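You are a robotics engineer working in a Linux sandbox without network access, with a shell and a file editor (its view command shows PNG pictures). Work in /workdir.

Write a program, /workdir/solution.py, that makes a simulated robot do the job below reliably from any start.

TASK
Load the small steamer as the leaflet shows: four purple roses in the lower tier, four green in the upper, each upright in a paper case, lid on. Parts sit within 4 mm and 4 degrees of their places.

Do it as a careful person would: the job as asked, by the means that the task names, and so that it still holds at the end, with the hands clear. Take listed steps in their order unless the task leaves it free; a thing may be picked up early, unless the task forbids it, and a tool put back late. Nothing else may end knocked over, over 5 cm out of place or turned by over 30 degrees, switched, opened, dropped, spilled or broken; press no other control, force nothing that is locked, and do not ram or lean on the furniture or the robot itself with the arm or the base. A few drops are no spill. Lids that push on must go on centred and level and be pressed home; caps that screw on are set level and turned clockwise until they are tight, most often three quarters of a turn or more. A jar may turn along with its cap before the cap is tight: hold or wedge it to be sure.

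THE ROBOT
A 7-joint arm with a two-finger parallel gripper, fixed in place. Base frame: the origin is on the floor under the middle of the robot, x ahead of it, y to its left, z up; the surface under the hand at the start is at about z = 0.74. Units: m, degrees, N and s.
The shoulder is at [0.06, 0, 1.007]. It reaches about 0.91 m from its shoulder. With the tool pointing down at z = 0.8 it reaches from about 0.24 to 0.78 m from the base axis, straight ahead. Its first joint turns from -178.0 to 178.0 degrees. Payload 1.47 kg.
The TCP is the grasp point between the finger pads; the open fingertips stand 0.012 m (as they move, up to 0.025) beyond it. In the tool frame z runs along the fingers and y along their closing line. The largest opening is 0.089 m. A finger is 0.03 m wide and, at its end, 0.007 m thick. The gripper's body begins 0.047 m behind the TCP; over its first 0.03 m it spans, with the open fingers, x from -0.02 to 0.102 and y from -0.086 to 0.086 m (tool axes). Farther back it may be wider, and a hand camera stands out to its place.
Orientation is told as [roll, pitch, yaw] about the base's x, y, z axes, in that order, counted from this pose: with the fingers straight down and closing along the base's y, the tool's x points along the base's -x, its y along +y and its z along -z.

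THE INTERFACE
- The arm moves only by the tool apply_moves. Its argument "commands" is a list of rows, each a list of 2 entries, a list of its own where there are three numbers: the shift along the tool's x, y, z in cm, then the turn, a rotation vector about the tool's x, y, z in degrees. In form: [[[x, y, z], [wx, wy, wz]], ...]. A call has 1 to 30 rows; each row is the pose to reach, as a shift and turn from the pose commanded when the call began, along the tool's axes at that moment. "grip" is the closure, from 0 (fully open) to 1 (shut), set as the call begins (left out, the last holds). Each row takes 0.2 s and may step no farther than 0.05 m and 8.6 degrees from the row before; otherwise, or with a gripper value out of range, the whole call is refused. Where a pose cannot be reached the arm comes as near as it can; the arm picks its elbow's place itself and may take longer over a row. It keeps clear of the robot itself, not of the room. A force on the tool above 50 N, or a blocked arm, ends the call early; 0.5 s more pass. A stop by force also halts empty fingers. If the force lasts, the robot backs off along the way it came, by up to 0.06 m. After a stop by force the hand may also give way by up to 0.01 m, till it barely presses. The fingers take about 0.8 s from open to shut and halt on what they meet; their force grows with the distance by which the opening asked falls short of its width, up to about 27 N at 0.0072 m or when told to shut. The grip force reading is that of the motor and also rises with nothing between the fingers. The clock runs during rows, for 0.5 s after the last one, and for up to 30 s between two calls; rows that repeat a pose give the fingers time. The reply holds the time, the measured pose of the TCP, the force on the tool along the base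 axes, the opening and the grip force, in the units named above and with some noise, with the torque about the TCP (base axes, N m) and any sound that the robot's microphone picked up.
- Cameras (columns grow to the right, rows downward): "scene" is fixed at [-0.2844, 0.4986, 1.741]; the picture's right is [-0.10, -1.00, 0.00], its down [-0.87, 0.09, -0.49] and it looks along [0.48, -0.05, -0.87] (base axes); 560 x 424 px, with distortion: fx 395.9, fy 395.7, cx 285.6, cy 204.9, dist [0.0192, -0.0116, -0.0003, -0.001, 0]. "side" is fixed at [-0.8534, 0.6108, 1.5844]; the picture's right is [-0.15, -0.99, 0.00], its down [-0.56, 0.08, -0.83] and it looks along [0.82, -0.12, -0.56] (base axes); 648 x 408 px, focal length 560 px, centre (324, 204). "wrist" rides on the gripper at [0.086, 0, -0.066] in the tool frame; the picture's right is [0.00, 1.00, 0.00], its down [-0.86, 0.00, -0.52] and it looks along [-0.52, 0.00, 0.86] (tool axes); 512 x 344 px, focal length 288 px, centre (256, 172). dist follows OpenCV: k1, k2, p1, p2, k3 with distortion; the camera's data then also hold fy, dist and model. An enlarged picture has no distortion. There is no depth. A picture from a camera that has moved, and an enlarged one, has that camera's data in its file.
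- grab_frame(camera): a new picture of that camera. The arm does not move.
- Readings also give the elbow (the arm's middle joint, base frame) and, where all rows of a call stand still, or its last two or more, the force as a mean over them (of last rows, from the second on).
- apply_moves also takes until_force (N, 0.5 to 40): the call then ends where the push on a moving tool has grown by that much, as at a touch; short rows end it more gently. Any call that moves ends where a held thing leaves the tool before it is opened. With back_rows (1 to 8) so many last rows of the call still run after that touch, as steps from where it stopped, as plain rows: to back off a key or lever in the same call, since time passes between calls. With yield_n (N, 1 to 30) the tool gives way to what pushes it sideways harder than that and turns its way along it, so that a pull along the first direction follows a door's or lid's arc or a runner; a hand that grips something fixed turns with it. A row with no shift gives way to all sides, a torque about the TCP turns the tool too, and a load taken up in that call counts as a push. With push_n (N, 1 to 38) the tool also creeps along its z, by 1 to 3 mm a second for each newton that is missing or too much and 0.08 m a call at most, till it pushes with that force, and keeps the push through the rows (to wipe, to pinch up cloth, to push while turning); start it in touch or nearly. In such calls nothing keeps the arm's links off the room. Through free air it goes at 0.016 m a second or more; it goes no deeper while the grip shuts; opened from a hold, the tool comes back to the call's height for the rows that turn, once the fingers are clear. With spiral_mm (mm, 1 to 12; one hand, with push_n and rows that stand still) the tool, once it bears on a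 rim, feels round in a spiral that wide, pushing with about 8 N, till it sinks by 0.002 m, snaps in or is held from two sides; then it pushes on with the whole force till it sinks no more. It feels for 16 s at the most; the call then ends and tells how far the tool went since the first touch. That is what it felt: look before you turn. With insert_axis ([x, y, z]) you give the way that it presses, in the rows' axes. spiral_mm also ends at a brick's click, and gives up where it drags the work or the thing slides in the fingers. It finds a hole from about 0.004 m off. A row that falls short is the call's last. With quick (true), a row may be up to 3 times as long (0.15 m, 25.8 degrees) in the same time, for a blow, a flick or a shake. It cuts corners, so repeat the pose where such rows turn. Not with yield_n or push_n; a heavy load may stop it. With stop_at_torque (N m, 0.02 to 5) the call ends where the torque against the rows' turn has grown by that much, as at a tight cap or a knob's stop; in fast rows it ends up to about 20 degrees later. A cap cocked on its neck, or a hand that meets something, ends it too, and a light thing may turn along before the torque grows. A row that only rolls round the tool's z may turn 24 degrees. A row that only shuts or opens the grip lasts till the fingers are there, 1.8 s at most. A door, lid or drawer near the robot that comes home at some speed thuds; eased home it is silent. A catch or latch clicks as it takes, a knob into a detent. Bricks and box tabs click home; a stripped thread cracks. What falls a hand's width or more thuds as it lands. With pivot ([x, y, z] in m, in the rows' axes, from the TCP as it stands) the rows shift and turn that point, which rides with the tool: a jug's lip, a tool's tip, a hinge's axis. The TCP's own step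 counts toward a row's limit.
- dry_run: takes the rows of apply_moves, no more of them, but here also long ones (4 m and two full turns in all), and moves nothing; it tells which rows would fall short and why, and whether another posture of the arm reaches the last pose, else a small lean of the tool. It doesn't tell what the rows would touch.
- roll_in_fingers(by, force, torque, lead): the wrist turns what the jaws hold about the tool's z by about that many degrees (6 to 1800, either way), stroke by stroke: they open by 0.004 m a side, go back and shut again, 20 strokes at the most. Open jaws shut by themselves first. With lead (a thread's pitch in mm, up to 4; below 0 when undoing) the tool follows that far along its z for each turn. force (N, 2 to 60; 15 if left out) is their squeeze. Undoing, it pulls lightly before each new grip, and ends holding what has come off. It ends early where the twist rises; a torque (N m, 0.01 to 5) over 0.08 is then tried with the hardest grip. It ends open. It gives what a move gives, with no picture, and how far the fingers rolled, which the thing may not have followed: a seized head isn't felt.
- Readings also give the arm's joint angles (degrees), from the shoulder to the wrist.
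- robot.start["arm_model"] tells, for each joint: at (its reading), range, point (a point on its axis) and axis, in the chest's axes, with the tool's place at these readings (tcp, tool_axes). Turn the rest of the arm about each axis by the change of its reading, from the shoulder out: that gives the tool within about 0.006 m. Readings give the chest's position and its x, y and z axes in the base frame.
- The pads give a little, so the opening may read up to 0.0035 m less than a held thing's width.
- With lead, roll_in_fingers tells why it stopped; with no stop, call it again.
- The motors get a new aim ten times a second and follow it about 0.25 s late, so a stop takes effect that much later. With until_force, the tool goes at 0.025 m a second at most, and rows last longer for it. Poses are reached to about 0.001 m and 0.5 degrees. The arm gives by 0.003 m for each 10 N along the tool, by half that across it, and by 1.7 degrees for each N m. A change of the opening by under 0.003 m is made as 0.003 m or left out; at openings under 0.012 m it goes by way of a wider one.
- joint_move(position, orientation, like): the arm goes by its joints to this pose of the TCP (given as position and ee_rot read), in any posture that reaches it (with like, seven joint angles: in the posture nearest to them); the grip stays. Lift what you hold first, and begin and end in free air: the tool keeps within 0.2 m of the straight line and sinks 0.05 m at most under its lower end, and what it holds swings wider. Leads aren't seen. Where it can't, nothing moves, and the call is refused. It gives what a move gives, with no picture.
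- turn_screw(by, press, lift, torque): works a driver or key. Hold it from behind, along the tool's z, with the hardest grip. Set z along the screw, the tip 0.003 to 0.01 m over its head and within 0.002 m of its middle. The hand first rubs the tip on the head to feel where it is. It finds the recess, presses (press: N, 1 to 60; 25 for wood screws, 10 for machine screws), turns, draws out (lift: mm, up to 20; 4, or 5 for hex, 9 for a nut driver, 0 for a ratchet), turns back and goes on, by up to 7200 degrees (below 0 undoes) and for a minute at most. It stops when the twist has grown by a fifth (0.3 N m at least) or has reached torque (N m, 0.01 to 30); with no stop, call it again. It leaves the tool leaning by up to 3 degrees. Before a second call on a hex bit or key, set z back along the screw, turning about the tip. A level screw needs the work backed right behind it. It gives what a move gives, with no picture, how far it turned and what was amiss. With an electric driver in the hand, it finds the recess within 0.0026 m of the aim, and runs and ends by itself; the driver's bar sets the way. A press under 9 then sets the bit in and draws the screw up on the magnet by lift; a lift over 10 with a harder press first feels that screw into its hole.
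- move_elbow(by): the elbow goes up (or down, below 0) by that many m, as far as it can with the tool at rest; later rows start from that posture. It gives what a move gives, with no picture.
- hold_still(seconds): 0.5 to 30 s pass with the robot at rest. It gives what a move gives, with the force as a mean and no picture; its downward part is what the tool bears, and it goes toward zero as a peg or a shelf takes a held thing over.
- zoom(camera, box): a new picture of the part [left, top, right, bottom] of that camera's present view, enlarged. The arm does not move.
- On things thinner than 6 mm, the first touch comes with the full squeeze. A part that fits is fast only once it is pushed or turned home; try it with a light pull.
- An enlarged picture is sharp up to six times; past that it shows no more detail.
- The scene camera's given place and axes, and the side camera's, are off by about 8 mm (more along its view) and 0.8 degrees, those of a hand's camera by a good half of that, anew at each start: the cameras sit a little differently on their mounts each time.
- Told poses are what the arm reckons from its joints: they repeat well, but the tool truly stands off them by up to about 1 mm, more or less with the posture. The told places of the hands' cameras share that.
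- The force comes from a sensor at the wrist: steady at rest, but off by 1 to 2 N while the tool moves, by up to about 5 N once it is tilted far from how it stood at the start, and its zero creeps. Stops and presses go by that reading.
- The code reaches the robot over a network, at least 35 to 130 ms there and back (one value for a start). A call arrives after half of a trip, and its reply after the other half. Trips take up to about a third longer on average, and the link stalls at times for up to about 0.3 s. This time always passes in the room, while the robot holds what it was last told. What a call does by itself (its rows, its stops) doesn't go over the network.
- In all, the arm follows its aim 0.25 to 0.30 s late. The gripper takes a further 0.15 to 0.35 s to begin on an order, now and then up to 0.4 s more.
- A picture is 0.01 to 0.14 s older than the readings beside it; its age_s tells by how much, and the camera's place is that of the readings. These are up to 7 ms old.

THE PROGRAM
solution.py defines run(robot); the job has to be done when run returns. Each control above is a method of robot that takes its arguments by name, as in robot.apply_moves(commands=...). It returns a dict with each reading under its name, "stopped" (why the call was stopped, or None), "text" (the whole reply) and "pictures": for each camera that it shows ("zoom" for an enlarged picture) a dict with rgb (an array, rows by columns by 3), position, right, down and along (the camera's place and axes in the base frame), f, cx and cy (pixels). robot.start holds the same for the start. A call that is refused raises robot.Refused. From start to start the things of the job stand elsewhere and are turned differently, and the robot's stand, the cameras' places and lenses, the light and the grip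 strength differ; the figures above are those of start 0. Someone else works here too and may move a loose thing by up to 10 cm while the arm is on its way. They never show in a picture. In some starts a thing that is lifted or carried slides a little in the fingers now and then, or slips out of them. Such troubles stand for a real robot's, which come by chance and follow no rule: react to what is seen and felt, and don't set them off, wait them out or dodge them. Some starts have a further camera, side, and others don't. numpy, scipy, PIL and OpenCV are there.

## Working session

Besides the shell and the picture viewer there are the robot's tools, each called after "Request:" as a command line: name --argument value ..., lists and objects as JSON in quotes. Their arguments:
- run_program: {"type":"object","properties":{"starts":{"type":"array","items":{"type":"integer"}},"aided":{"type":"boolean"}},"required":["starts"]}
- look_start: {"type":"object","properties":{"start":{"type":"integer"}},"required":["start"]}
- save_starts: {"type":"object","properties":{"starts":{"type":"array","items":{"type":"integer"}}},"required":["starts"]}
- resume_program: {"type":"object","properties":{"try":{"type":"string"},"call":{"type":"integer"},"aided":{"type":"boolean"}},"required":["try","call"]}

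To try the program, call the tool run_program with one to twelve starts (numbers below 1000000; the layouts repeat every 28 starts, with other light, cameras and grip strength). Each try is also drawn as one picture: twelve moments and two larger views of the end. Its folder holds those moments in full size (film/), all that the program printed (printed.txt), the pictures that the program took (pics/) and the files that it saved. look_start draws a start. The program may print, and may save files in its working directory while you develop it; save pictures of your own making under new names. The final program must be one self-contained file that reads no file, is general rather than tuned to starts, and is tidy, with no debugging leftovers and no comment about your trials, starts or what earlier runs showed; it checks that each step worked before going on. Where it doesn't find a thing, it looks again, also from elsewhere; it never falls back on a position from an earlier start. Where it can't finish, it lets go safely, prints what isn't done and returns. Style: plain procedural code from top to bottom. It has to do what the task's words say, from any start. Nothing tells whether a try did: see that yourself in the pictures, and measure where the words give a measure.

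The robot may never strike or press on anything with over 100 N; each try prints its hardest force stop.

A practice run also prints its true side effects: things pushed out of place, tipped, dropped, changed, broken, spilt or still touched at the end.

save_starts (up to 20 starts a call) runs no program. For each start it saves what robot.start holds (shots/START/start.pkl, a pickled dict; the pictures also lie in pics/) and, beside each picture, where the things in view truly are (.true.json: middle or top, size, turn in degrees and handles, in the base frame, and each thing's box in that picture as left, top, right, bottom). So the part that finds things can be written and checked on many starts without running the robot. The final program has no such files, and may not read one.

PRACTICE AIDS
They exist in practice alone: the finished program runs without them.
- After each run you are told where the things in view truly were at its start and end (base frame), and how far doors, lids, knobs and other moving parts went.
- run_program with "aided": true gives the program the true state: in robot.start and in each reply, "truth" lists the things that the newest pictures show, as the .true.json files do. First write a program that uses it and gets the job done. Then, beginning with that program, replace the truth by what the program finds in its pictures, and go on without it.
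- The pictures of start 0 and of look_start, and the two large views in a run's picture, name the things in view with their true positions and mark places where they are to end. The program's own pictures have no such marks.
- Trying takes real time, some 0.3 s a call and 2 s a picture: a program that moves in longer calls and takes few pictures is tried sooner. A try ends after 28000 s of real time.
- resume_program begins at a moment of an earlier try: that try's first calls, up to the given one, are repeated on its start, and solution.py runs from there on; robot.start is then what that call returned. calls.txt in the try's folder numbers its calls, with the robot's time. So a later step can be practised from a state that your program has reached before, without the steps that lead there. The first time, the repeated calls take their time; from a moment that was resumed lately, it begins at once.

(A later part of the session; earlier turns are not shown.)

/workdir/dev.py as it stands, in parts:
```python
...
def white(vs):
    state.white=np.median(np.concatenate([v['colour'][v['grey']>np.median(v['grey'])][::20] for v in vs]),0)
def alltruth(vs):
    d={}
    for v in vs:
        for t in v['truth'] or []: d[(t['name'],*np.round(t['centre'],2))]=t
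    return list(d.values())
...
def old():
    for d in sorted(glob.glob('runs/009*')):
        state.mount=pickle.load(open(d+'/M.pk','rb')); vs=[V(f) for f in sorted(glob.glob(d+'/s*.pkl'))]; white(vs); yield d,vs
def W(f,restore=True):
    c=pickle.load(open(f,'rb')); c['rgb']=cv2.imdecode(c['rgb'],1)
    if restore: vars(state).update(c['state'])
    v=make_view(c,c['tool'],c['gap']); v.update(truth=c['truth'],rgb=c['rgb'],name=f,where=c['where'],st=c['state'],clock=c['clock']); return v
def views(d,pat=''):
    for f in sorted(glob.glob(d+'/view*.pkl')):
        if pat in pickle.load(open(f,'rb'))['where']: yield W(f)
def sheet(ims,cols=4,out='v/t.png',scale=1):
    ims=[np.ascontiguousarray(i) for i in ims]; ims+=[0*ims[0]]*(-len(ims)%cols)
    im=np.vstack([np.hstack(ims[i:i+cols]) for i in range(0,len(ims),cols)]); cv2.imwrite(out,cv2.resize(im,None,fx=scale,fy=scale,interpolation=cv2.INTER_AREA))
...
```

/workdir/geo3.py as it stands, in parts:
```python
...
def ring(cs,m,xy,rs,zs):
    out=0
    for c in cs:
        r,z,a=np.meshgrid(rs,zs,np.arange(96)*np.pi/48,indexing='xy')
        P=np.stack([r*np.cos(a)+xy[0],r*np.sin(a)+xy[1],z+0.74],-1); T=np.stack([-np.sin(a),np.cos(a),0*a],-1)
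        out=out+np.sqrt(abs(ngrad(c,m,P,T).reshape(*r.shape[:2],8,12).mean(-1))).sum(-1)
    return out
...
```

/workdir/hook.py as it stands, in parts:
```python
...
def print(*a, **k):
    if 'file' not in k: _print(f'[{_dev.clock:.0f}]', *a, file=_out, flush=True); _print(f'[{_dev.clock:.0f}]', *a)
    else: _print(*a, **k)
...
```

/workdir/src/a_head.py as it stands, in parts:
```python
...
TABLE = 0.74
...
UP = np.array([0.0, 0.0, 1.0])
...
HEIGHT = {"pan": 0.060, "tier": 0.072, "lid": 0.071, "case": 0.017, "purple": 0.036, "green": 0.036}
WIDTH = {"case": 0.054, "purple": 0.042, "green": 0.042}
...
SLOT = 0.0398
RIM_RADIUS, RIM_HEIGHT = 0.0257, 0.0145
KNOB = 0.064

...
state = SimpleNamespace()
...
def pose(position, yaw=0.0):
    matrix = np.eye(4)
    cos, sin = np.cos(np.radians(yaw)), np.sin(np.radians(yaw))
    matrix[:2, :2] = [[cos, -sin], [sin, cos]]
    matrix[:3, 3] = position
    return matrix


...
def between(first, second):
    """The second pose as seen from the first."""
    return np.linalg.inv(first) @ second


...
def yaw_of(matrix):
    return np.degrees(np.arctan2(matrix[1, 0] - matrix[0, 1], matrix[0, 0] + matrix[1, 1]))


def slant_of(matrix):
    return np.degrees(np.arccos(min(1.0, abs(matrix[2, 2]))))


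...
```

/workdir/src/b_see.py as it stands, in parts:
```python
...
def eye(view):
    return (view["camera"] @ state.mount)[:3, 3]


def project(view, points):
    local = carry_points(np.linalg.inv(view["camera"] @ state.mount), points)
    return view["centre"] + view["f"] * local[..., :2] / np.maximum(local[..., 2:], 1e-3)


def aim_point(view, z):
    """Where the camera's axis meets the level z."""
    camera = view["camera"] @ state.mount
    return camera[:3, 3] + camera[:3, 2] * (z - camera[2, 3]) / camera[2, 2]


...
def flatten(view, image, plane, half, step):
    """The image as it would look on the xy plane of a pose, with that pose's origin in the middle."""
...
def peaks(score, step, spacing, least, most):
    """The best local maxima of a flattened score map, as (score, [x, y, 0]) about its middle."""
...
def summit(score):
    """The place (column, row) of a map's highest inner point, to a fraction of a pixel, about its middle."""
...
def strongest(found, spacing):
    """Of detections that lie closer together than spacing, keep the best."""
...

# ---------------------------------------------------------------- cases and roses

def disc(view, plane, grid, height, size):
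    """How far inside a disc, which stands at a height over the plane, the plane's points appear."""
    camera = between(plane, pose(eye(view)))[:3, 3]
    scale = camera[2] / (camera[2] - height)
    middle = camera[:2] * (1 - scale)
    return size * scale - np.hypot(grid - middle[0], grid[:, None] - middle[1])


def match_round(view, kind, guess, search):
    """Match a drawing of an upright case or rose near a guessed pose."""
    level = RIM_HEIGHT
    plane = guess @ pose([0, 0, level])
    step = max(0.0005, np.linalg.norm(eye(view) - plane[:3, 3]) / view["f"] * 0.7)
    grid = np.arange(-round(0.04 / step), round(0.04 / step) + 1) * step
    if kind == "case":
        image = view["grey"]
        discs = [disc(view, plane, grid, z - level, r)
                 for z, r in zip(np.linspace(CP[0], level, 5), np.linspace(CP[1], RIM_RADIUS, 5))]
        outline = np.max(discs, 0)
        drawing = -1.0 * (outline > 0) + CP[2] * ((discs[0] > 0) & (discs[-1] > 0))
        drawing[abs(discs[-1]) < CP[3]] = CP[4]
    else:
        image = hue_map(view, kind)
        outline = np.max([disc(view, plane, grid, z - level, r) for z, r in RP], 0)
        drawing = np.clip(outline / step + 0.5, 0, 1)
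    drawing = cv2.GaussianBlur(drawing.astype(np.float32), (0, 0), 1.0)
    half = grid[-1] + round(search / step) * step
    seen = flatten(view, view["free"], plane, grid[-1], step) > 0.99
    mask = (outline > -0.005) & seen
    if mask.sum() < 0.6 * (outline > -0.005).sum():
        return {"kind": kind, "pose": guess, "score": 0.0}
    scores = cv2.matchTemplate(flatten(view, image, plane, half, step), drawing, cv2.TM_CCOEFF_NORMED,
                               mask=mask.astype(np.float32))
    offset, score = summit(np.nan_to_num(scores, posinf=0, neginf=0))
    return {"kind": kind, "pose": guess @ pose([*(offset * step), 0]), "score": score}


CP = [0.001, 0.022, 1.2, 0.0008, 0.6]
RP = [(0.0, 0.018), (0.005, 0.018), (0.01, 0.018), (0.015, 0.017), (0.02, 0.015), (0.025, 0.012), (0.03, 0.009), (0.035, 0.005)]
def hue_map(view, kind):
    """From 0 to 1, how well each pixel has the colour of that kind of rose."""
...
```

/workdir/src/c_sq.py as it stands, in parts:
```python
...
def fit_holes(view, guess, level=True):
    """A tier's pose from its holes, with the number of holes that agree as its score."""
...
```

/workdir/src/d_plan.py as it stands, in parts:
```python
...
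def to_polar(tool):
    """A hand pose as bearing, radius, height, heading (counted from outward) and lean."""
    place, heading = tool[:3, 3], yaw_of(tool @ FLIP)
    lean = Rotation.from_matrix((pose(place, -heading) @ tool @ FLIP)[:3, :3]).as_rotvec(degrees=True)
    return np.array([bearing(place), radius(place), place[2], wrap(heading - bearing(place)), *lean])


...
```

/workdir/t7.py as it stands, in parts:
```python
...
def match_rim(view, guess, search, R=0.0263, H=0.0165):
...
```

```bash
cd /workdir && cat > t8.py <<'E'
from t7 import *
for v in views('runs/021_start22'):
    if not state.held or state.held['kind']=='tier': continue
    k=state.held['kind']; P=v['tool']@state.held['grasp']
    r=match_round(v,k,P,0.01); out=f"{v['name'][-7:-4]} {v['where'][-12:]} {k} hd {to_polar(v['tool'])[3]:.0f} tilt {slant_of(v['tool']):.0f} | mr {r['score']:.2f} {((r['pose']-P)[:2,3]*1000).round(1)} tool {(v['tool'][:3,:3].T@(r['pose']-P)[:3,3]*1000).round(1)}"
    if k=='case':
        r=match_rim(v,P,0.01,0.0266); out+=f" rim {r['score']:.2f} {((r['pose']-P)[:2,3]*1000).round(1)}"
    c=P[:3,3]+UP*HEIGHT[k]/2
    tr=[t for t in v['truth'] if np.linalg.norm(np.array(t['centre'])-c)<0.015]
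    if tr: out+=f" T {((np.array(tr[0]['centre'])-c)*1000).round(1)} tilt {tr[0]['tilt']}"
    if 'set_round' in v['where']:
        s=fit_holes(v,state.stack[-1]['pose']); out+=f" holes {s['score']} {((s['pose']-state.stack[-1]['pose'])[:2,3]*1000).round(1)} {yaw_of(s['pose'])-yaw_of(state.stack[-1]['pose']):.1f}"
    print(out)
E
python t8.py; grep -A12 "VIEW 75" runs/021_start22/log.txt | cut -c1-220
```

```text
021 l/take_round case hd -49 tilt 15 | mr 0.56 [ 3.6 -2.2] tool [3.3 2.5 0.9] rim 0.53 [-0.7  1.2] T [-0.6 -0.7  0.8] tilt 0
022 ll/set_round case hd 43 tilt 15 | mr 0.59 [-0.   0.9] tool [ 0.5 -0.8  0.1] rim 0.62 [-0.3 -0.3] T [-0.7 -0.6  0.1] tilt 0 holes 11 [-1.   0.9] -0.0
025 l/take_round case hd -67 tilt 15 | mr 0.61 [ 5.3 -2. ] tool [ 5.5 -0.5  1.5] rim 0.57 [-1.   1.1] T [-1.5  0.6  0.7] tilt 0
026 ll/set_round case hd -43 tilt 15 | mr 0.54 [0.4 0.3] tool [ 0.  -0.5  0. ] rim 0.59 [0.5 1.2] T [-1.2  0.8 -0.2] tilt 0 holes 10 [0.3 0.2] 0.0
029 l/take_round case hd -73 tilt 19 | mr 0.62 [1.  0.2] tool [ 0.6 -0.8  0.2] rim 0.56 [0.2 0.4] T [-0.9  0.3 -0.9] tilt 0
030 ll/set_round case hd 133 tilt 20 | mr 0.57 [-1.5  0.2] tool [ 1.  -1.1  0.4] rim 0.53 [-1.3 -0.9] T [ 0.6 -1.3 -0.7] tilt 1 holes 10 [-1.9  0.2] -0.2
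033 l/take_round case hd -73 tilt 20 | mr 0.62 [ 4.5 -1.2] tool [ 4.3 -0.7  1.6] rim 0.49 [-0.8  0.4]
034 ll/set_round case hd -133 tilt 20 | mr 0.58 [-2.6 -0.9] tool [2.5 0.8 0.9] rim 0.54 [0.4 0.6] holes 9 [-0.4 -0.7] -0.1
037 l/take_round purple hd -13 tilt 20 | mr 0.89 [-0.5  0. ] tool [-0.3  0.5 -0.1] T [-0.6 -1.8 -0.2] tilt 0
038 d/check_hold purple hd -13 tilt 20 | mr 0.91 [-0.5 -0.1] tool [-0.1  0.5 -0. ] T [-0.2 -0.9 -0.5] tilt 0
039 ll/set_round purple hd 43 tilt 20 | mr 0.85 [ 0.1 -0.1] tool [-0.   0.1 -0. ] T [ 0.8  0.9 -0.7] tilt 0 holes 9 [-1.1  1. ] -0.2
042 l/take_round purple hd -31 tilt 15 | mr 0.91 [ 1.4 -0.5] tool [ 0.7 -1.3  0.2] T [ 0.4 -2.6 -0.8] tilt 0
043 d/check_hold purple hd -31 tilt 15 | mr 0.90 [ 1.5 -0.7] tool [ 0.8 -1.4  0.2] T [-0.  -2.2 -1.1] tilt 0
044 ll/set_round purple hd -43 tilt 15 | mr 0.88 [ 1.4 -0. ] tool [ 0.8 -1.1  0.2] T [ 1.8 -2.3 -1.2] tilt 1 holes 7 [-0.1 -0.6] 0.4
045 e/check_hold purple hd -42 tilt 15 | mr 0.89 [ 1.8 -0.1] tool [ 1.2 -1.3  0.3] T [ 0.9 -1.9 -2. ] tilt 2 holes 10 [0.4 0.5] -0.1
048 l/take_round purple hd 43 tilt 10 | mr 0.89 [0.1 0.6] tool [ 0.2 -0.6  0. ] T [ 1.8 -0.3 -0.1] tilt 0
049 d/check_hold purple hd 43 tilt 10 | mr 0.88 [0.6 0.8] tool [ 0.7 -0.8  0.1] T [ 2.   0.4 -0.7] tilt 0
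050 ll/set_round purple hd 12 tilt 10 | mr 0.88 [1.3 0.8] tool [ 1.4 -0.5  0.2] T [ 1.7 -0.1 -0.3] tilt 1 holes 13 [-0.9 -0.5] 0.1
053 l/take_round purple hd -65 tilt 0 | mr 0.85 [ 0.6 -0.4] tool [ 0.4 -0.6 -0. ] T [-0.2 -1.9 -0.3] tilt 0
054 d/check_hold purple hd -66 tilt 0 | mr 0.84 [ 0.6 -1.5] tool [ 1.5 -0.7  0. ] T [-0.1 -1.3 -0.3] tilt 0
055 ll/set_round purple hd 47 tilt 0 | mr 0.86 [0.8 1.7] tool [ 1.6 -1.  -0. ] T [ 1.   0.7 -0.3] tilt 0 holes 12 [-0.4 -0.6] 0.1
064 l/take_round case hd -79 tilt 20 | mr 0.60 [0.7 0.3] tool [ 0.  -0.7  0. ] rim 0.60 [0.3 1. ] T [-0.4  1.8  0.1] tilt 0
065 ll/set_round case hd 42 tilt 20 | mr 0.50 [-0.8  0.6] tool [-0.2 -0.9 -0.1] rim 0.59 [-1.3  0.3] T [-2.  -1.8 -0. ] tilt 0 holes 7 [-1.4  0.3] 0.0
068 l/take_round case hd -62 tilt 50 | mr 0.53 [0.5 0.2] tool [ 0.1 -0.5  0.1] rim 0.68 [0.4 1. ] T [-2.   1.7  0.6] tilt 0
069 ll/set_round case hd -49 tilt 50 | mr 0.44 [-0.1  0.2] tool [-0.1  0.  -0.2] rim 0.63 [-0.3  0.7] T [-1.5  1.7  0.4] tilt 1 holes 0 [ 0.6 -4.3] 2.5
072 l/take_round case hd -85 tilt 20 | mr 0.63 [0.3 0.9] tool [-0.5 -0.8 -0.2] rim 0.60 [-0.1  1.6] T [-1.7  2.4  0.8] tilt 0
074 l/take_round case hd -85 tilt 20 | mr 0.58 [0.3 0.9] tool [-0.7 -0.5 -0.3] rim 0.68 [0.2 2. ] T [-0.6  2.4 -0.1] tilt 0
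075 ll/set_round case hd 133 tilt 20 | mr 0.59 [ 0.6 -2.2] tool [-2.  -0.9 -0.7] rim 0.67 [ 1.3 -3.1] T [ 2.2 -3.1  2.1] tilt 3 holes 10 [-2.  -0.1] 0.0
[628] VIEW 75 fill/set_round
[630] fill/set_round/settle/move 6 p [ -4. 133.] [541. 960.] err [-0.4  0.2  0.2] 0.2 gap 0.0542 8.2 F [-0.4, -0.6, 0.5] q [  24   35  -48   80   35   94 -154]  
[634] fill/set_round/lower/move 9 p [ -4. 133.] [542. 896.] err [ 0.1  0.2 -0.1] 0.5 gap 0.0542 8.2 F [-0.3, -0.4, 0.3] q [  25   38  -47   86   37   87 -158]  
[635] fill/set_round/lower/move 3 p [ -4. 132.] [541. 895.] err [-0.   0.4  1.7] 0.3 gap 0.0542 7.7 F [-0.3, -0.7, 0.4] q [  25   38  -47   86   37   87 -157] stopped in row 3: the force on the tool changed by as much as
[637] fill/set_round/release/set_gap 1 p [ -4. 132.] [541. 895.] err [0. 0. 0.] 0.0 gap 0.0589 0.2 F [-0.4, -0.4, 0.3] q [  25   38  -47   86   37   87 -157]  
[639] fill/set_round/release/rise/move 7 p [ -4. 133.] [541. 972.] err [ 0.  -0.6  0. ] 0.0 gap 0.0589 0.0 F [-0.3, -0.3, 0.3] q [  23   34  -46   78   34   96 -153]  
[646] fill/inspect/look_at/travel/move 29 p [-7.  0.] [542. 984.] err [ 0.4  0.3 -0.2] 0.3 gap 0.0887 0.1 F [-0.3, -0.4, 0.2] q [ 86  27 -99 126  47  37 -33]  
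[646] VIEW 76 fill/inspect/look_at
[646] Trying again: there is no way to take a paper case
[648] recover/take_posture/move 8 p [-7.  0.] [ 541. 1078.] err [-0.4  0.   0.2] 0.0 gap 0.0887 0.0 F [-0.1, -0.4, 0.2] q [  91   30 -111  116   42   52  -29]  
[652] Trying again: there is no way to take a paper case
[652] Trying again: there is no way to take a paper case
[652] Trying again: there is no way to take a paper case
```

```bash
cd /workdir && cat > t8.py <<'E'
from t7 import *
ims=[]
v=W(f'runs/021_start22/view056.pkl'); T=fit_holes(v,state.stack[-1]['pose'])['pose']
P=T@pose([0,0,0.015+RIM_HEIGHT])
c=flatten(v,v['colour'],P,0.08,0.00025); 
r,g,b=np.moveaxis(cv2.GaussianBlur(c,(0,0),2)-state.white,2,0)
h=flatten(v,hue_map(v,'purple'),P,0.08,0.00025)
lin=np.exp(c)-8+1; lw=np.exp(state.white)-8
rr,gg,bb=np.moveaxis(cv2.GaussianBlur(lin,(0,0),2)/lw,2,0)
for im in (h*255,(b-g)*250+60,np.log(bb/gg)*200+60): ims.append(np.clip(im,0,255).astype(np.uint8))
sheet(ims,3)
E
python t8.py
```

```text
(no output)
```

View /workdir/v/t.png

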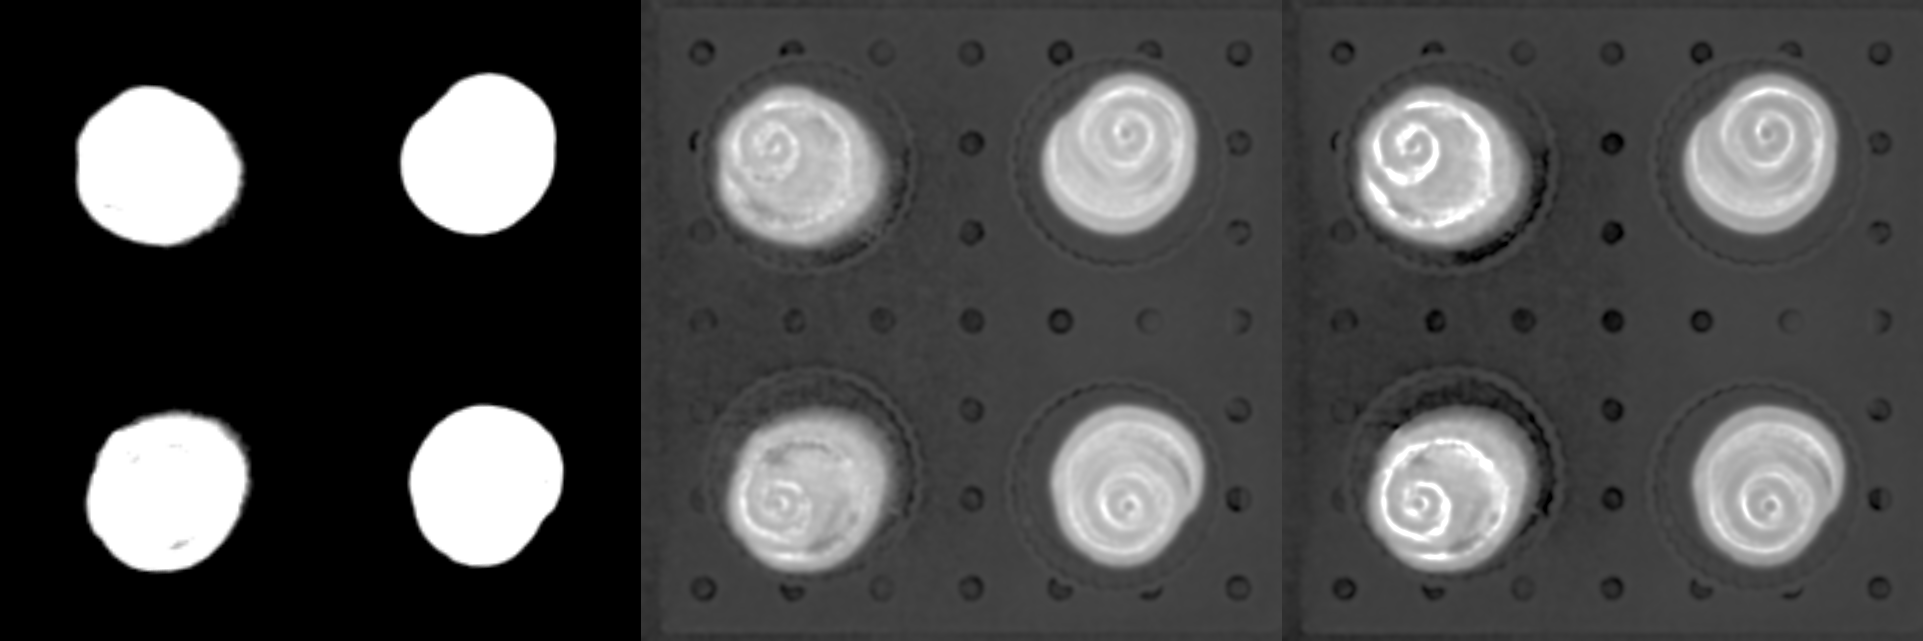

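```bash
cd /workdir && cat > t8.py <<'E'
from t7 import *
def apex(view, guess, H=0.034, r0=0.002, r1=0.009, search=0.008):
    step=0.0005; plane=guess@pose([0,0,H]); grid=np.arange(-24,25)*step
    grey = cv2.GaussianBlur(flatten(view, view["grey"], plane, grid[-1]+search, step), (0, 0), 1.0)
    slope = cv2.Sobel(grey, -1, 1, 0) / 8 + 1j * cv2.Sobel(grey, -1, 0, 1) / 8
    doubled = slope ** 2 / (abs(slope) ** 2 + 0.02 ** 2)
    spot = grid + 1j * grid[:, None]; ring=(abs(spot)>r0)&(abs(spot)<r1)
    kernel = ring * np.exp(2j * np.angle(spot)) / ring.sum()
    s=sum(cv2.matchTemplate(part(doubled).astype(np.float32), part(kernel).astype(np.float32), cv2.TM_CCORR) for part in (np.real, np.imag))
    o,sc=summit(s); return dict(pose=guess@pose([*(o*step),0]),score=sc)
if __name__=='__main__':
  R=[]
  for v in views('runs/021_start22'):
    if int(v['name'][-7:-4])<13: continue
    for t in v['truth'] or []:
        if 'rose' not in t['name']: continue
        k=t['name'].split()[0]; P=pose(np.array(t['centre'])-UP*0.018)
        px=project(v,P[:3,3]+UP*0.02); d=np.linalg.norm(eye(v)-P[:3,3])
        if not(40<px[0]<470 and 40<px[1]<300) or d>0.26: continue
        m=match_round(v,k,P,0.01)
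        if m['score']<0.7: continue
        a=apex(v,m['pose']); sight=(eye(v)-P[:3,3]-UP*0.035); 
        print(v['name'][-7:-4],k,t['yaw'],f"d {d:.2f} sight {(sight[:2]/sight[2]).round(2)} sil {m['score']:.2f}",((m['pose']-P)[:2,3]*1000).round(1),f"apex {a['score']:.2f}",((a['pose']-P)[:2,3]*1000).round(1))
E
python t8.py
```

```text
036 purple 89.0 d 0.17 sight [ 0.13 -0.34] sil 0.84 [-2.1  0.3] apex 0.59 [ 1.1 -0.7]
037 purple 90.0 d 0.13 sight [ 0.25 -0.46] sil 0.89 [-0.2  1.8] apex 0.56 [1.8 0.8]
038 purple 90.0 d 0.13 sight [ 0.25 -0.47] sil 0.90 [-0.5  0.8] apex 0.54 [ 1.7 -0. ]
039 purple -166.0 d 0.13 sight [0.41 0.35] sil 0.83 [-0.8 -1.1] apex 0.55 [0.1 1.5]
040 purple -167.0 d 0.22 sight [-0.06 -0.22] sil 0.87 [0.6 0. ] apex 0.73 [0.  0.1]
041 purple -14.0 d 0.17 sight [ 0.03 -0.45] sil 0.93 [1.8 2.3] apex 0.67 [ 1.2 -0.3]
042 purple -13.0 d 0.13 sight [ 0.08 -0.66] sil 0.88 [1.  2.6] apex 0.60 [0.7 0.4]
043 purple -13.0 d 0.13 sight [ 0.09 -0.67] sil 0.88 [1.5 2.3] apex 0.61 [1.3 0.3]
044 purple 18.0 d 0.13 sight [ 0.4  -0.51] sil 0.83 [-0.8  3.2] apex 0.57 [0.3 1.1]
045 purple 22.0 d 0.13 sight [ 0.41 -0.5 ] sil 0.86 [0. 3.] apex 0.55 [1.2 1.7]
046 purple -167.0 d 0.22 sight [-0.07 -0.22] sil 0.87 [ 0.8 -0.1] apex 0.72 [-0.3  0.7]
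046 purple 22.0 d 0.22 sight [-0.    0.24] sil 0.87 [0.6 0. ] apex 0.70 [ 1.4 -0.1]
047 purple -100.0 d 0.19 sight [ 0.44 -0.84] sil 0.85 [0.7 2.5] apex 0.62 [ 0.8 -0.1]
047 purple -16.0 d 0.17 sight [0.53 0.09] sil 0.86 [-1.7  0.7] apex 0.63 [0.5 1.2]
048 purple -15.0 d 0.13 sight [0.79 0.07] sil 0.89 [-1.7  0.9] apex 0.65 [0.8 1.8]
049 purple -15.0 d 0.13 sight [0.78 0.07] sil 0.87 [-1.9  0.5] apex 0.62 [0.3 1.4]
050 purple -10.0 d 0.13 sight [0.78 0.16] sil 0.86 [-0.6  0.8] apex 0.59 [1.5 2.3]
050 purple 22.0 d 0.22 sight [-0.04  0.67] sil 0.88 [ 0.  -3.2] apex 0.63 [0.8 0. ]
051 purple -8.0 d 0.23 sight [ 0.38 -0.26] sil 0.92 [-0.4  3.2] apex 0.73 [1.4 1.2]
051 purple -167.0 d 0.22 sight [-0.06 -0.21] sil 0.87 [ 0.8 -0.1] apex 0.71 [-0.2  0.7]
051 purple 22.0 d 0.22 sight [-0.    0.26] sil 0.87 [0.7 0.2] apex 0.70 [1.4 0.3]
052 purple -100.0 d 0.17 sight [-0.06 -0.8 ] sil 0.85 [1.3 1.9] apex 0.60 [1.5 0.3]
052 green 81.0 d 0.18 sight [ 0.83 -0.59] sil 0.81 [-2.2  1.7] apex 0.59 [-0.1  1.9]
053 purple -100.0 d 0.13 sight [-0.03 -1.34] sil 0.82 [0.8 2.1] apex 0.54 [1.4 0.5]
054 purple -100.0 d 0.13 sight [-0.02 -1.36] sil 0.83 [0.7 0.1] apex 0.54 [ 1.2 -0.8]
055 purple 29.0 d 0.13 sight [1.08 0.83] sil 0.85 [-0.5  0.9] apex 0.52 [0.  1.6]
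055 purple -8.0 d 0.19 sight [ 0.42 -0.18] sil 0.91 [-1.5  1.9] apex 0.72 [0.6 0.4]
055 purple 22.0 d 0.19 sight [-0.05  0.46] sil 0.85 [ 0.6 -2. ] apex 0.72 [ 0.3 -0.3]
056 purple 28.0 d 0.23 sight [0.43 0.18] sil 0.92 [-2.5  0.9] apex 0.63 [0.3 1.2]
056 purple -8.0 d 0.23 sight [ 0.37 -0.27] sil 0.93 [-0.6  3.1] apex 0.72 [1.2 1. ]
056 purple -167.0 d 0.22 sight [-0.07 -0.22] sil 0.87 [ 0.7 -0. ] apex 0.71 [-0.2  0.3]
056 purple 22.0 d 0.22 sight [-0.01  0.24] sil 0.87 [ 0.4 -0.2] apex 0.72 [ 1.3 -0.2]
057 purple 28.0 d 0.23 sight [0.43 0.17] sil 0.92 [-2.4  1.1] apex 0.67 [0.1 0.9]
057 purple -8.0 d 0.23 sight [ 0.37 -0.27] sil 0.93 [-0.5  3.2] apex 0.69 [1.2 1.1]
057 purple -167.0 d 0.22 sight [-0.07 -0.22] sil 0.87 [0.7 0.1] apex 0.71 [-0.3  0.4]
057 purple 22.0 d 0.22 sight [-0.01  0.24] sil 0.87 [ 0.5 -0.1] apex 0.72 [ 1.2 -0.1]
```

```bash
cd /workdir && python - <<'E'
s=open('src/b_see.py').read()
i=s.index('# ---------------------------------------------------------------- cases and roses')
s=s[:i]+'''# ---------------------------------------------------------------- cases and roses

def offsets(half, step):
    """The points of a square patch about its middle, as complex numbers."""
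    grid = np.arange(-round(half / step), round(half / step) + 1) * step
    return grid + 1j * grid[:, None]


def correlate(image, kernel):
    return cv2.matchTemplate(image.astype(np.float32), kernel.astype(np.float32), cv2.TM_CCORR)


def circle_map(view, plane, half, step, inner, outer):
    """How well the edges round each point of the plane run in circles, between two radii."""
    spot = offsets(outer, step)
    half += spot.real.max()
    grey = cv2.GaussianBlur(flatten(view, view["grey"], plane, half, step), (0, 0), 0.8)
    slope = cv2.Sobel(grey, -1, 1, 0) / 8 + 1j * cv2.Sobel(grey, -1, 0, 1) / 8
    doubled = slope ** 2 / (abs(slope) ** 2 + 0.02 ** 2) * flatten(view, view["free"], plane, half, step)
    ring = (abs(spot) > inner) & (abs(spot) < outer)
    kernel = ring * np.exp(2j * np.angle(spot)) / ring.sum()
    return sum(correlate(part(doubled), part(kernel)) for part in (np.real, np.imag))


def rim_map(view, plane, half, step):
    """How much of a thin, bright ring as large as a case's rim runs round each point of the plane."""
    spot = offsets(0.03, step)
    half += spot.real.max()
    grey = cv2.GaussianBlur(flatten(view, view["grey"], plane, half, step), (0, 0), 0.7)
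    width = round(max(0.0035, 4 * np.linalg.norm(eye(view) - plane[:3, 3]) / view["f"]) / step) | 1
    lines = cv2.morphologyEx(grey, cv2.MORPH_TOPHAT, cv2.getStructuringElement(cv2.MORPH_ELLIPSE, (width, width)))
    ring = np.exp(-((abs(spot) - RIM_RADIUS) / 0.0009) ** 2)
    return correlate(np.clip(lines / 0.08, 0, 1) * flatten(view, view["free"], plane, half, step), ring / ring.sum())


def colour_map(view, kind, plane, half, step):
    """How much of a rose-sized patch round each point of the plane has the colour of that kind of rose."""
    if kind not in view:
        red, green, blue = np.moveaxis(cv2.GaussianBlur(view["colour"], (0, 0), 0.7) - state.white, 2, 0)
        if kind == "purple":
            strength = np.minimum(blue - green - 0.15, 2 * (red - green)) / 0.2
        else:
            strength = np.minimum(green - blue - 0.35, 4 * (green - red)) / 0.4
        view[kind] = np.clip(strength, 0, 1) * view["free"]
    spot = offsets(0.024, step)
    half += spot.real.max()
    patch = np.maximum(0.024 ** 2 - abs(spot) ** 2, 0)
    image = flatten(view, view[kind], plane, half, step) * flatten(view, view["free"], plane, half, step)
    return correlate(image, patch / patch.sum())


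def match_round(view, kind, guess, search):
    """The exact pose of an upright case (by its rim) or rose (by the eye of its spiral) near a guess."""
    step = 0.0005
    if kind == "case":
        scores = rim_map(view, guess @ pose(UP * RIM_HEIGHT), search, step)
    else:
        scores = circle_map(view, guess @ pose(UP * ROSE_EYE), search, step, 0.002, 0.009)
        scores *= colour_map(view, kind, guess @ pose(UP * ROSE_MIDDLE), search, step) > 0.5
    offset, score = summit(scores)
    return {"kind": kind, "pose": guess @ pose([*(offset * step), 0]), "score": score}


def find_round(view, kind, z=TABLE):
    """All cases, or roses of one colour, that stand on the level z."""
    step, half = 0.002, 0.4
    level = RIM_HEIGHT if kind == "case" else ROSE_MIDDLE
    plane = pose(aim_point(view, z + level))
    if kind == "case":
        spots = peaks(circle_map(view, plane, half, step, 0.02, 0.029), step, 0.05, 0.12, 14)
    else:
        spots = peaks(colour_map(view, kind, plane, half, step), step, 0.05, 0.65, 14)
    found = []
    for first, spot in spots:
        guess = plane @ pose(spot - UP * level)
        thing = match_round(view, kind, guess, 0.008)
        found.append(dict(thing, first=first, guess=guess))
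    return found
'''
open('src/b_see.py','w').write(s)
s=open('src/a_head.py').read()
s=s.replace("RIM_RADIUS, RIM_HEIGHT = 0.0257, 0.0145\n","RIM_RADIUS, RIM_HEIGHT = 0.0266, 0.0165\nROSE_MIDDLE, ROSE_EYE = 0.015, 0.034\n")
open('src/a_head.py','w').write(s)
E
cat > t1.py <<'E'
from dev import *
import collections
R=collections.defaultdict(list)
def sets():
    for d,vs in old(): yield d,vs
    for d in sorted(glob.glob('runs/021*')):
        vs=list(views(d,'search'))[1:]
        if vs: yield d,vs
t0=time.time(); n=0
for d,vs in sets():
    tr=alltruth(vs); rows=collections.defaultdict(list)
    for v in vs:
        n+=1
        for k in WIDTH:
            for f in find_round(v,k):
                near=[t for t in tr if k in t['name'] and np.linalg.norm(np.array(t['centre'][:2])-f['pose'][:2,3])<0.02]
                rows[k,bool(near)].append((f['first'],f['score'],np.linalg.norm(np.array(near[0]['centre'][:2])-f['pose'][:2,3])*1000 if near else 0,np.linalg.norm(np.array(near[0]['centre'][:2])-f['guess'][:2,3])*1000 if near else 0,*f['pose'][:2,3]))
    print(d)
    for k in sorted(rows):
        a=np.array(rows[k])
        if k[1]: print('  ',k,len(a),'first',np.percentile(a[:,0],[0,10,50]),'score',np.percentile(a[:,1],[0,10,50]),'err',np.percentile(a[:,2],[50,90,100]),'guess',np.percentile(a[:,3],[50,90,100]))
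        else: a=a[np.argsort(-a[:,0]*a[:,1])][:9]; print('  ',k,len(rows[k]),' '.join(f'{r[0]:.2f}/{r[1]:.2f}@{r[4]:.2f},{r[5]:.2f}' for r in a))
print((time.time()-t0)/n)
E
python t1.py
```

```text
runs/009_start0
   ('case', False) 92 0.71/0.80@-0.06,0.64 0.43/0.72@0.80,0.53 0.38/0.71@0.58,0.74 0.37/0.62@0.77,0.54 0.35/0.66@0.71,0.64 0.33/0.70@0.57,0.63 0.42/0.54@0.68,0.65 0.56/0.39@-0.06,0.63 0.46/0.45@0.35,0.32
   ('case', True) 20 first [0.35 0.51 0.68] score [0.09 0.26 0.74] err [ 6.13  8.76 16.55] guess [ 6.96 16.36 19.41]
   ('green', False) 6 0.85/0.73@0.63,0.05 0.86/0.69@0.50,0.06 0.95/0.56@0.50,0.05 0.78/0.65@0.63,0.05 0.88/0.29@0.50,0.06 0.67/0.21@0.51,0.07
   ('green', True) 5 first [0.71 0.77 0.91] score [0.6  0.6  0.66] err [4.08 6.86 7.47] guess [5.15 6.03 6.4 ]
   ('purple', True) 11 first [0.74 0.82 0.86] score [0.56 0.57 0.62] err [4.58 6.76 7.3 ] guess [4.35 6.   6.87]
runs/009_start1
   ('case', False) 91 0.59/0.98@0.40,0.38 0.43/0.59@0.93,-0.21 0.44/0.51@0.93,0.10 0.64/0.32@0.40,0.38 0.35/0.54@0.84,0.03 0.34/0.56@0.94,-0.07 0.34/0.55@0.94,0.02 0.38/0.48@0.91,-0.17 0.35/0.51@0.92,-0.03
   ('case', True) 21 first [0.37 0.57 0.69] score [0.11 0.14 0.66] err [ 1.68  7.06 13.36] guess [ 5.87 16.21 20.61]
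   ('green', False) 6 0.83/0.73@0.56,-0.32 0.82/0.69@0.41,-0.56 0.84/0.67@0.56,-0.32 0.84/0.56@0.56,-0.32 0.89/0.32@0.41,-0.55 0.69/0.24@0.56,-0.31
   ('green', True) 5 first [0.71 0.77 0.87] score [0.6  0.6  0.64] err [0.92 1.74 2.02] guess [2.13 3.89 4.26]
   ('purple', True) 11 first [0.77 0.78 0.85] score [0.56 0.59 0.61] err [1.64 2.48 2.51] guess [1.33 3.17 3.74]
runs/009_start2
   ('case', False) 87 0.65/0.69@0.12,0.70 0.66/0.59@0.11,0.70 0.71/0.32@0.64,0.20 0.55/0.35@0.41,0.32 0.44/0.39@0.67,0.39 0.39/0.38@0.62,0.66 0.36/0.41@0.66,0.25 0.38/0.37@0.46,0.55 0.69/0.20@0.86,0.13
   ('case', True) 25 first [0.38 0.54 0.67] score [0.07 0.15 0.54] err [ 2.23  5.72 11.97] guess [ 4.5  13.73 21.72]
   ('green', False) 6 0.76/0.70@0.61,0.11 0.85/0.61@0.61,0.11 0.89/0.58@0.75,0.00 0.75/0.63@0.75,-0.00 0.80/0.58@0.61,0.11 0.66/0.16@0.59,0.12
   ('green', True) 7 first [0.78 0.8  0.84] score [0.41 0.47 0.63] err [1.98 2.23 2.31] guess [0.92 3.32 3.56]
   ('purple', True) 9 first [0.68 0.72 0.82] score [0.25 0.4  0.54] err [ 1.17  4.08 10.25] guess [3.18 5.83 7.03]
runs/009_start4
   ('case', False) 89 0.62/0.94@0.06,0.56 0.63/0.46@0.06,0.56 0.55/0.36@0.37,0.35 0.41/0.43@0.62,0.67 0.33/0.50@0.59,0.46 0.49/0.33@0.40,0.33 0.35/0.45@0.27,0.67 0.31/0.50@0.28,0.75 0.34/0.45@0.65,0.76
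   ('case', True) 23 first [0.33 0.44 0.65] score [0.11 0.17 0.7 ] err [ 1.8   6.26 12.13] guess [ 4.89 13.89 21.32]
   ('green', False) 5 0.83/0.74@0.58,0.17 0.90/0.60@0.58,0.17 0.85/0.63@0.58,0.18 0.78/0.66@0.77,0.01 0.88/0.50@0.77,0.01
   ('green', True) 6 first [0.77 0.8  0.86] score [0.55 0.58 0.64] err [2.13 2.45 2.5 ] guess [1.78 3.93 4.36]
   ('purple', True) 11 first [0.7  0.75 0.85] score [0.46 0.56 0.61] err [1.79 2.56 2.65] guess [2.72 4.1  4.27]
runs/009_start5
   ('case', False) 106 0.58/0.57@-0.00,0.54 0.37/0.68@0.77,0.49 0.42/0.59@0.86,0.40 0.43/0.57@0.64,0.61 0.56/0.42@0.42,0.24 0.39/0.58@0.68,0.59 0.34/0.60@0.62,0.52 0.44/0.46@0.62,0.31 0.37/0.49@0.42,0.49
   ('case', True) 20 first [0.28 0.34 0.67] score [0.04 0.08 0.47] err [ 3.    9.5  19.49] guess [ 8.48 14.81 17.71]
   ('green', False) 8 0.80/0.73@0.53,-0.05 0.89/0.64@0.53,-0.05 0.85/0.66@0.67,-0.13 0.85/0.66@0.67,-0.13 0.92/0.56@0.54,-0.05 0.75/0.59@0.53,-0.05 0.71/0.46@0.66,-0.13 0.88/0.26@0.66,-0.12
   ('green', True) 5 first [0.74 0.77 0.89] score [0.23 0.27 0.59] err [ 3.67 10.49 11.2 ] guess [4.33 5.59 6.36]
   ('purple', True) 13 first [0.67 0.8  0.86] score [0.54 0.58 0.62] err [1.67 3.03 5.23] guess [ 2.23  4.61 10.3 ]
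runs/009_start8
   ('case', False) 91 0.62/0.87@-0.04,0.67 0.70/0.43@-0.04,0.67 0.44/0.67@-0.10,0.17 0.49/0.51@0.42,0.31 0.34/0.66@0.58,0.70 0.54/0.41@0.43,0.15 0.36/0.60@0.61,0.69 0.36/0.59@0.57,0.68 0.35/0.60@-0.08,0.25
   ('case', True) 21 first [0.3  0.42 0.66] score [0.11 0.2  0.52] err [2.86 5.19 7.88] guess [ 8.53 14.63 16.55]
   ('green', False) 4 0.90/0.63@0.83,0.11 0.88/0.63@0.83,0.11 0.90/0.52@0.69,0.02 0.69/0.68@0.69,0.02
   ('green', True) 5 first [0.85 0.86 0.91] score [0.46 0.53 0.65] err [2.52 3.69 4.42] guess [3.28 4.55 4.64]
   ('purple', True) 14 first [0.83 0.84 0.87] score [0.27 0.53 0.61] err [1.53 3.44 7.68] guess [2.6  3.88 6.97]
runs/021_start22
   ('case', False) 67 0.65/0.76@0.35,0.33 0.39/0.61@0.89,-0.02 0.34/0.60@0.88,-0.16 0.40/0.50@0.88,-0.29 0.36/0.53@0.82,-0.00 0.42/0.46@0.88,0.10 0.37/0.47@0.80,-0.21 0.44/0.38@0.19,0.21 0.43/0.37@0.67,-0.43
   ('case', True) 17 first [0.37 0.45 0.69] score [0.08 0.19 0.72] err [ 2.95  6.99 16.86] guess [ 6.13 15.66 24.91]
   ('green', False) 4 0.88/0.68@0.47,-0.67 0.89/0.64@0.39,-0.30 0.81/0.70@0.39,-0.30 0.93/0.57@0.39,-0.30
   ('green', True) 4 first [0.84 0.85 0.88] score [0.48 0.52 0.63] err [2.13 4.6  5.07] guess [2.42 3.14 3.43]
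   ('purple', True) 12 first [0.76 0.81 0.85] score [0.3  0.35 0.61] err [ 2.48  4.21 11.74] guess [ 2.41  3.43 10.56]
runs/021_start3
   ('case', False) 111 0.36/0.58@0.72,-0.00 0.35/0.59@0.72,-0.00 0.35/0.59@0.72,0.00 0.35/0.58@0.72,-0.00 0.35/0.58@0.72,0.00 0.34/0.58@0.72,0.00 0.52/0.38@0.49,0.09 0.34/0.57@0.72,0.00 0.41/0.43@0.65,-0.31
   ('case', True) 1 first [0.7 0.7 0.7] score [0.39 0.39 0.39] err [13.46 13.46 13.46] guess [9.23 9.23 9.23]
   ('green', False) 8 0.85/0.59@0.69,-0.46 0.85/0.59@0.69,-0.46 0.85/0.58@0.69,-0.46 0.85/0.58@0.69,-0.46 0.85/0.58@0.69,-0.46 0.87/0.56@0.43,-0.35 0.85/0.54@0.69,-0.46 0.85/0.51@0.69,-0.46
   ('green', True) 16 first [0.79 0.84 0.85] score [0.55 0.58 0.63] err [4.7  5.44 5.8 ] guess [5.23 6.57 7.55]
   ('purple', True) 19 first [0.66 0.77 0.81] score [0.26 0.29 0.53] err [6.94 7.48 8.08] guess [5.65 6.99 7.1 ]
runs/021_start8
   ('case', False) 197 0.69/0.42@-0.03,0.67 0.39/0.73@0.59,0.69 0.37/0.73@0.59,0.69 0.35/0.76@0.59,0.69 0.35/0.72@0.59,0.68 0.56/0.44@0.41,0.15 0.38/0.66@0.61,0.69 0.35/0.71@0.59,0.69 0.35/0.70@0.50,0.58
   ('case', True) 55 first [0.34 0.37 0.67] score [0.08 0.17 0.52] err [3.1  6.09 9.76] guess [10.26 15.38 18.44]
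   ('green', False) 12 0.86/0.69@0.83,0.11 0.80/0.70@0.69,0.02 0.92/0.59@0.69,0.02 0.90/0.60@0.83,0.11 0.91/0.58@0.83,0.11 0.91/0.58@0.83,0.11 0.91/0.57@0.83,0.11 0.91/0.52@0.69,0.02 0.79/0.50@0.69,0.02
   ('green', True) 12 first [0.75 0.8  0.9 ] score [0.39 0.57 0.62] err [1.57 3.65 3.95] guess [1.84 4.5  8.69]
   ('purple', True) 34 first [0.78 0.84 0.88] score [0.52 0.56 0.62] err [2.12 3.29 5.32] guess [1.47 3.26 3.7 ]
0.07077307171291775
```

```bash
cd /workdir && python - <<'E'
s=open('src/b_see.py').read()
i=s.index('def find_round')
s=s[:i]+'''def match_case(view, guess, search):
    """Match a drawing of an empty case, as the camera would see it, near a guessed pose."""
    plane = guess @ pose(UP * RIM_HEIGHT)
    x, y, height = between(plane, pose(eye(view)))[:3, 3]
    step = max(0.0005, 0.7 * np.linalg.norm([x, y, height]) / view["f"])
    spot = offsets(0.04, step)
    scales = height / (height + np.linspace(0.0135, 0, 5))
    discs = [size * scale - abs(spot - (x + 1j * y) * (1 - scale))
             for scale, size in zip(scales, np.linspace(0.022, 0.026, 5))]
    outline = np.max(discs, 0)
    drawing = 1.2 * ((discs[0] > 0) & (discs[-1] > 0)) - (outline > 0)
    drawing[abs(discs[-1]) < 0.0008] = 0.6
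    mask = (outline > -0.005) & (flatten(view, view["free"], plane, 0.04, step) > 0.99)
    if mask.sum() < 0.6 * (outline > -0.005).sum():
        return {"kind": "case", "pose": guess, "score": 0.0}
    scores = cv2.matchTemplate(flatten(view, view["grey"], plane, 0.04 + search, step),
                               cv2.GaussianBlur(drawing.astype(np.float32), (0, 0), 1.0),
                               cv2.TM_CCOEFF_NORMED, mask=mask.astype(np.float32))
    offset, score = summit(np.nan_to_num(scores, posinf=0, neginf=0))
    return {"kind": "case", "pose": guess @ pose([*(offset * step), 0]), "score": score}


def find_round(view, kind):
    """All cases, or roses of one colour, that stand on the table."""
    step, half, found = 0.002, 0.4, []
    level = RIM_HEIGHT if kind == "case" else ROSE_MIDDLE
    plane = pose(aim_point(view, TABLE + level))
    if kind == "case":
        for roundness, spot in peaks(circle_map(view, plane, half, step, 0.0195, 0.0285), step, 0.05, 0.2, 14):
            thing = match_case(view, plane @ pose(spot - UP * level), 0.015)
            thing = match_case(view, thing["pose"], 0.005)
            found.append(dict(thing, score=thing["score"] * roundness))
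    else:
        for _, spot in peaks(colour_map(view, kind, plane, half, step), step, 0.05, 0.65, 14):
            found.append(match_round(view, kind, plane @ pose(spot - UP * level), 0.01))
    return strongest([thing for thing in found if thing["score"] > THR], 0.03)
THR=0.1
'''
open('src/b_see.py','w').write(s)
E
python - <<'E'
s=open('/workdir/t1.py').read()
s=s.replace("f['first']","1").replace("f['guess']","f['pose']").replace("'first',np.percentile(a[:,0],[0,10,50]),","").replace(",'guess',np.percentile(a[:,3],[50,90,100])","").replace("{r[0]:.2f}/","")
s=s.replace("        a=np.array(rows[k])\n","        a=np.array(rows[k])\n        if k[0]!='case': continue\n")
open('/workdir/t1.py','w').write(s)
E
python t1.py
```

```text
runs/009_start0
   ('case', False) 49 0.44@-0.06,0.64 0.38@-0.06,0.63 0.27@0.57,0.15 0.26@0.53,0.20 0.25@0.47,0.10 0.24@0.57,0.12 0.23@0.28,0.37 0.21@-0.19,0.87 0.21@0.39,0.25
   ('case', True) 18 score [0.32 0.43 0.47] err [4.74 6.82 8.51]
runs/009_start1
   ('case', False) 48 0.50@0.40,0.38 0.37@0.40,0.38 0.34@0.40,0.38 0.29@0.58,-0.23 0.29@0.47,-0.30 0.27@0.36,-0.25 0.26@0.72,-0.18 0.26@0.51,-0.16 0.26@0.48,-0.25
   ('case', True) 20 score [0.31 0.4  0.47] err [1.18 2.05 2.68]
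runs/009_start2
   ('case', False) 54 0.52@0.12,0.70 0.45@0.11,0.70 0.28@0.82,0.08 0.28@0.74,0.03 0.28@0.63,0.09 0.27@0.54,0.25 0.26@0.58,0.20 0.26@0.63,0.13 0.26@0.39,0.34
   ('case', True) 24 score [0.28 0.42 0.47] err [2.1  3.47 4.24]
runs/009_start4
   ('case', False) 59 0.55@0.06,0.56 0.51@0.06,0.56 0.28@0.58,0.28 0.28@0.36,0.37 0.27@0.60,0.24 0.26@0.70,0.41 0.26@0.60,0.19 0.25@0.28,0.55 0.25@0.54,0.12
   ('case', True) 22 score [0.24 0.35 0.45] err [1.68 2.78 6.86]
runs/009_start5
   ('case', False) 55 0.52@-0.00,0.54 0.31@-0.00,0.54 0.28@0.61,0.16 0.27@0.55,0.17 0.26@0.64,-0.04 0.25@0.68,-0.10 0.24@0.58,0.27 0.23@0.65,0.15 0.23@0.68,-0.15
   ('case', True) 18 score [0.27 0.39 0.46] err [2.01 4.09 5.28]
runs/009_start8
   ('case', False) 52 0.47@-0.04,0.67 0.43@-0.05,0.67 0.30@0.80,0.13 0.26@0.64,0.12 0.26@0.81,0.09 0.26@0.50,0.24 0.25@0.53,0.20 0.25@0.40,0.35 0.24@0.54,0.23
   ('case', True) 18 score [0.35 0.38 0.45] err [3.35 4.56 6.01]
runs/021_start22
   ('case', False) 38 0.47@0.35,0.33 0.40@0.35,0.33 0.30@0.34,-0.34 0.29@0.73,0.60 0.28@0.41,-0.28 0.27@0.41,-0.33 0.26@0.48,-0.65 0.25@0.50,-0.24 0.25@0.68,-0.08
   ('case', True) 16 score [0.31 0.37 0.46] err [1.9  5.15 6.36]
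runs/021_start3
   ('case', False) 64 0.33@0.54,-0.29 0.32@0.54,-0.29 0.32@0.54,-0.29 0.31@0.54,-0.29 0.31@0.54,-0.29 0.31@0.54,-0.29 0.30@0.57,-0.25 0.30@0.54,-0.29 0.30@0.57,-0.25
   ('case', True) 1 score [0.43 0.43 0.43] err [10.5 10.5 10.5]
runs/021_start8
   ('case', False) 131 0.39@-0.04,0.67 0.37@-0.04,0.67 0.36@-0.04,0.67 0.36@-0.04,0.67 0.35@-0.04,0.67 0.34@-0.04,0.67 0.31@0.81,0.13 0.29@0.81,0.13 0.29@0.80,0.13
   ('case', True) 48 score [0.38 0.39 0.42] err [3.08 3.6  5.18]
0.15836478162694861
```

```bash
cd /workdir && cat > t1.py <<'E'
from dev import *
import collections
def sets():
    for d,vs in old(): yield d,vs
    for d in sorted(glob.glob('runs/021*')):
        vs=list(views(d,'search'))[1:]
        if vs: yield d,vs
A=[]
for d,vs in sets():
    tr=alltruth(vs)
    for v in vs:
        for f in find_round(v,'case'):
            near=[t for t in tr if 'case' in t['name'] and np.linalg.norm(np.array(t['centre'][:2])-f['pose'][:2,3])<0.02]
            g=flatten(v,v['grey'],f['pose']@pose(UP*RIM_HEIGHT),0.04,0.001); s=abs(offsets(0.04,0.001))
            m=match_round(v,'case',f['pose'],0.005)
            A.append((bool(near),f['score'],g[s<0.025].mean()-np.median(g[s>0.033]),g[s<0.025].mean()-state.white.mean(),m['score'],*f['pose'][:2,3]))
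A=np.array(A); T=A[A[:,0]==1]; F=A[A[:,0]==0]
print(np.percentile(T[:,1:5],[0,2,10,50,90,100],axis=0))
F=F[(F[:,2]>-0.3)&(F[:,1]>0.18)]; print(F[np.argsort(-F[:,1])][:45,1:])
E
python t1.py
```

```text
[[ 0.24 -0.26 -0.78  0.17]
 [ 0.31 -0.23 -0.69  0.32]
 [ 0.39 -0.12 -0.37  0.52]
 [ 0.45 -0.02 -0.04  0.74]
 [ 0.53  0.05  0.05  0.83]
 [ 0.66  0.28  0.14  0.9 ]]
[[ 0.55 -0.11  0.04  0.46  0.06  0.56]
 [ 0.52 -0.1  -0.36  0.62 -0.    0.54]
 [ 0.52 -0.01  0.01  0.69  0.12  0.7 ]
 [ 0.51  0.03 -0.07  0.95  0.06  0.56]
 [ 0.5  -0.14 -0.39  0.56  0.4   0.38]
 [ 0.47 -0.12 -0.05  0.63  0.35  0.33]
 [ 0.47 -0.08 -0.34  0.88 -0.04  0.67]
 [ 0.45 -0.04  0.02  0.59  0.11  0.7 ]
 [ 0.44 -0.06 -0.12  0.8  -0.06  0.64]
 [ 0.43 -0.05 -0.12  0.78 -0.05  0.67]
 [ 0.4  -0.1  -0.28  0.76  0.35  0.33]
 [ 0.39 -0.04 -0.09  0.77 -0.04  0.67]
 [ 0.38 -0.09 -0.32  0.81 -0.06  0.63]
 [ 0.37 -0.21 -0.67  0.98  0.4   0.38]
 [ 0.37  0.06  0.06  0.29 -0.04  0.67]
 [ 0.36  0.08  0.    0.36 -0.04  0.67]
 [ 0.36  0.05  0.    0.35 -0.04  0.67]
 [ 0.35  0.05  0.    0.33 -0.04  0.67]
 [ 0.34  0.04  0.05  0.23  0.4   0.38]
 [ 0.34  0.06  0.06  0.35 -0.04  0.67]
 [ 0.31 -0.14 -0.47  0.91 -0.    0.54]
 [ 0.3  -0.04 -0.69  0.16  0.57 -0.25]
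 [ 0.3  -0.02 -0.57  0.16  0.57 -0.25]
 [ 0.29 -0.01 -0.66  0.16  0.57 -0.25]
 [ 0.29 -0.1  -0.07  0.2   0.73  0.6 ]
 [ 0.29 -0.19 -0.26  0.13  0.45 -0.12]
 [ 0.29 -0.28 -0.42  0.24  0.8   0.13]
 [ 0.29 -0.04 -0.7   0.17  0.57 -0.25]
 [ 0.29 -0.06 -0.69  0.15  0.57 -0.25]
 [ 0.29 -0.05 -0.51  0.16  0.57 -0.25]
 [ 0.28 -0.03 -0.58  0.16  0.57 -0.25]
 [ 0.28 -0.23 -0.53  0.15  0.45 -0.32]
 [ 0.28 -0.22 -0.28  0.11  0.36  0.37]
 [ 0.28 -0.28 -0.1   0.15  0.63  0.09]
 [ 0.28 -0.29 -0.24  0.18  0.61  0.16]
 [ 0.27  0.19 -0.56  0.28  0.36 -0.25]
 [ 0.27 -0.3  -0.57  0.18  0.41 -0.33]
 [ 0.26 -0.28 -0.31  0.21  0.6   0.16]
 [ 0.26 -0.23 -0.2   0.16  0.58  0.2 ]
 [ 0.26 -0.11 -0.54  0.15  0.63  0.13]
 [ 0.26 -0.2  -0.17  0.04  0.39  0.34]
 [ 0.25 -0.3  -0.23  0.18  0.47  0.1 ]
 [ 0.25  0.28  0.27  0.08  0.28  0.55]
 [ 0.25  0.29 -0.12  0.08  0.68 -0.08]
 [ 0.25 -0.28 -0.23  0.15  0.55  0.2 ]]
```

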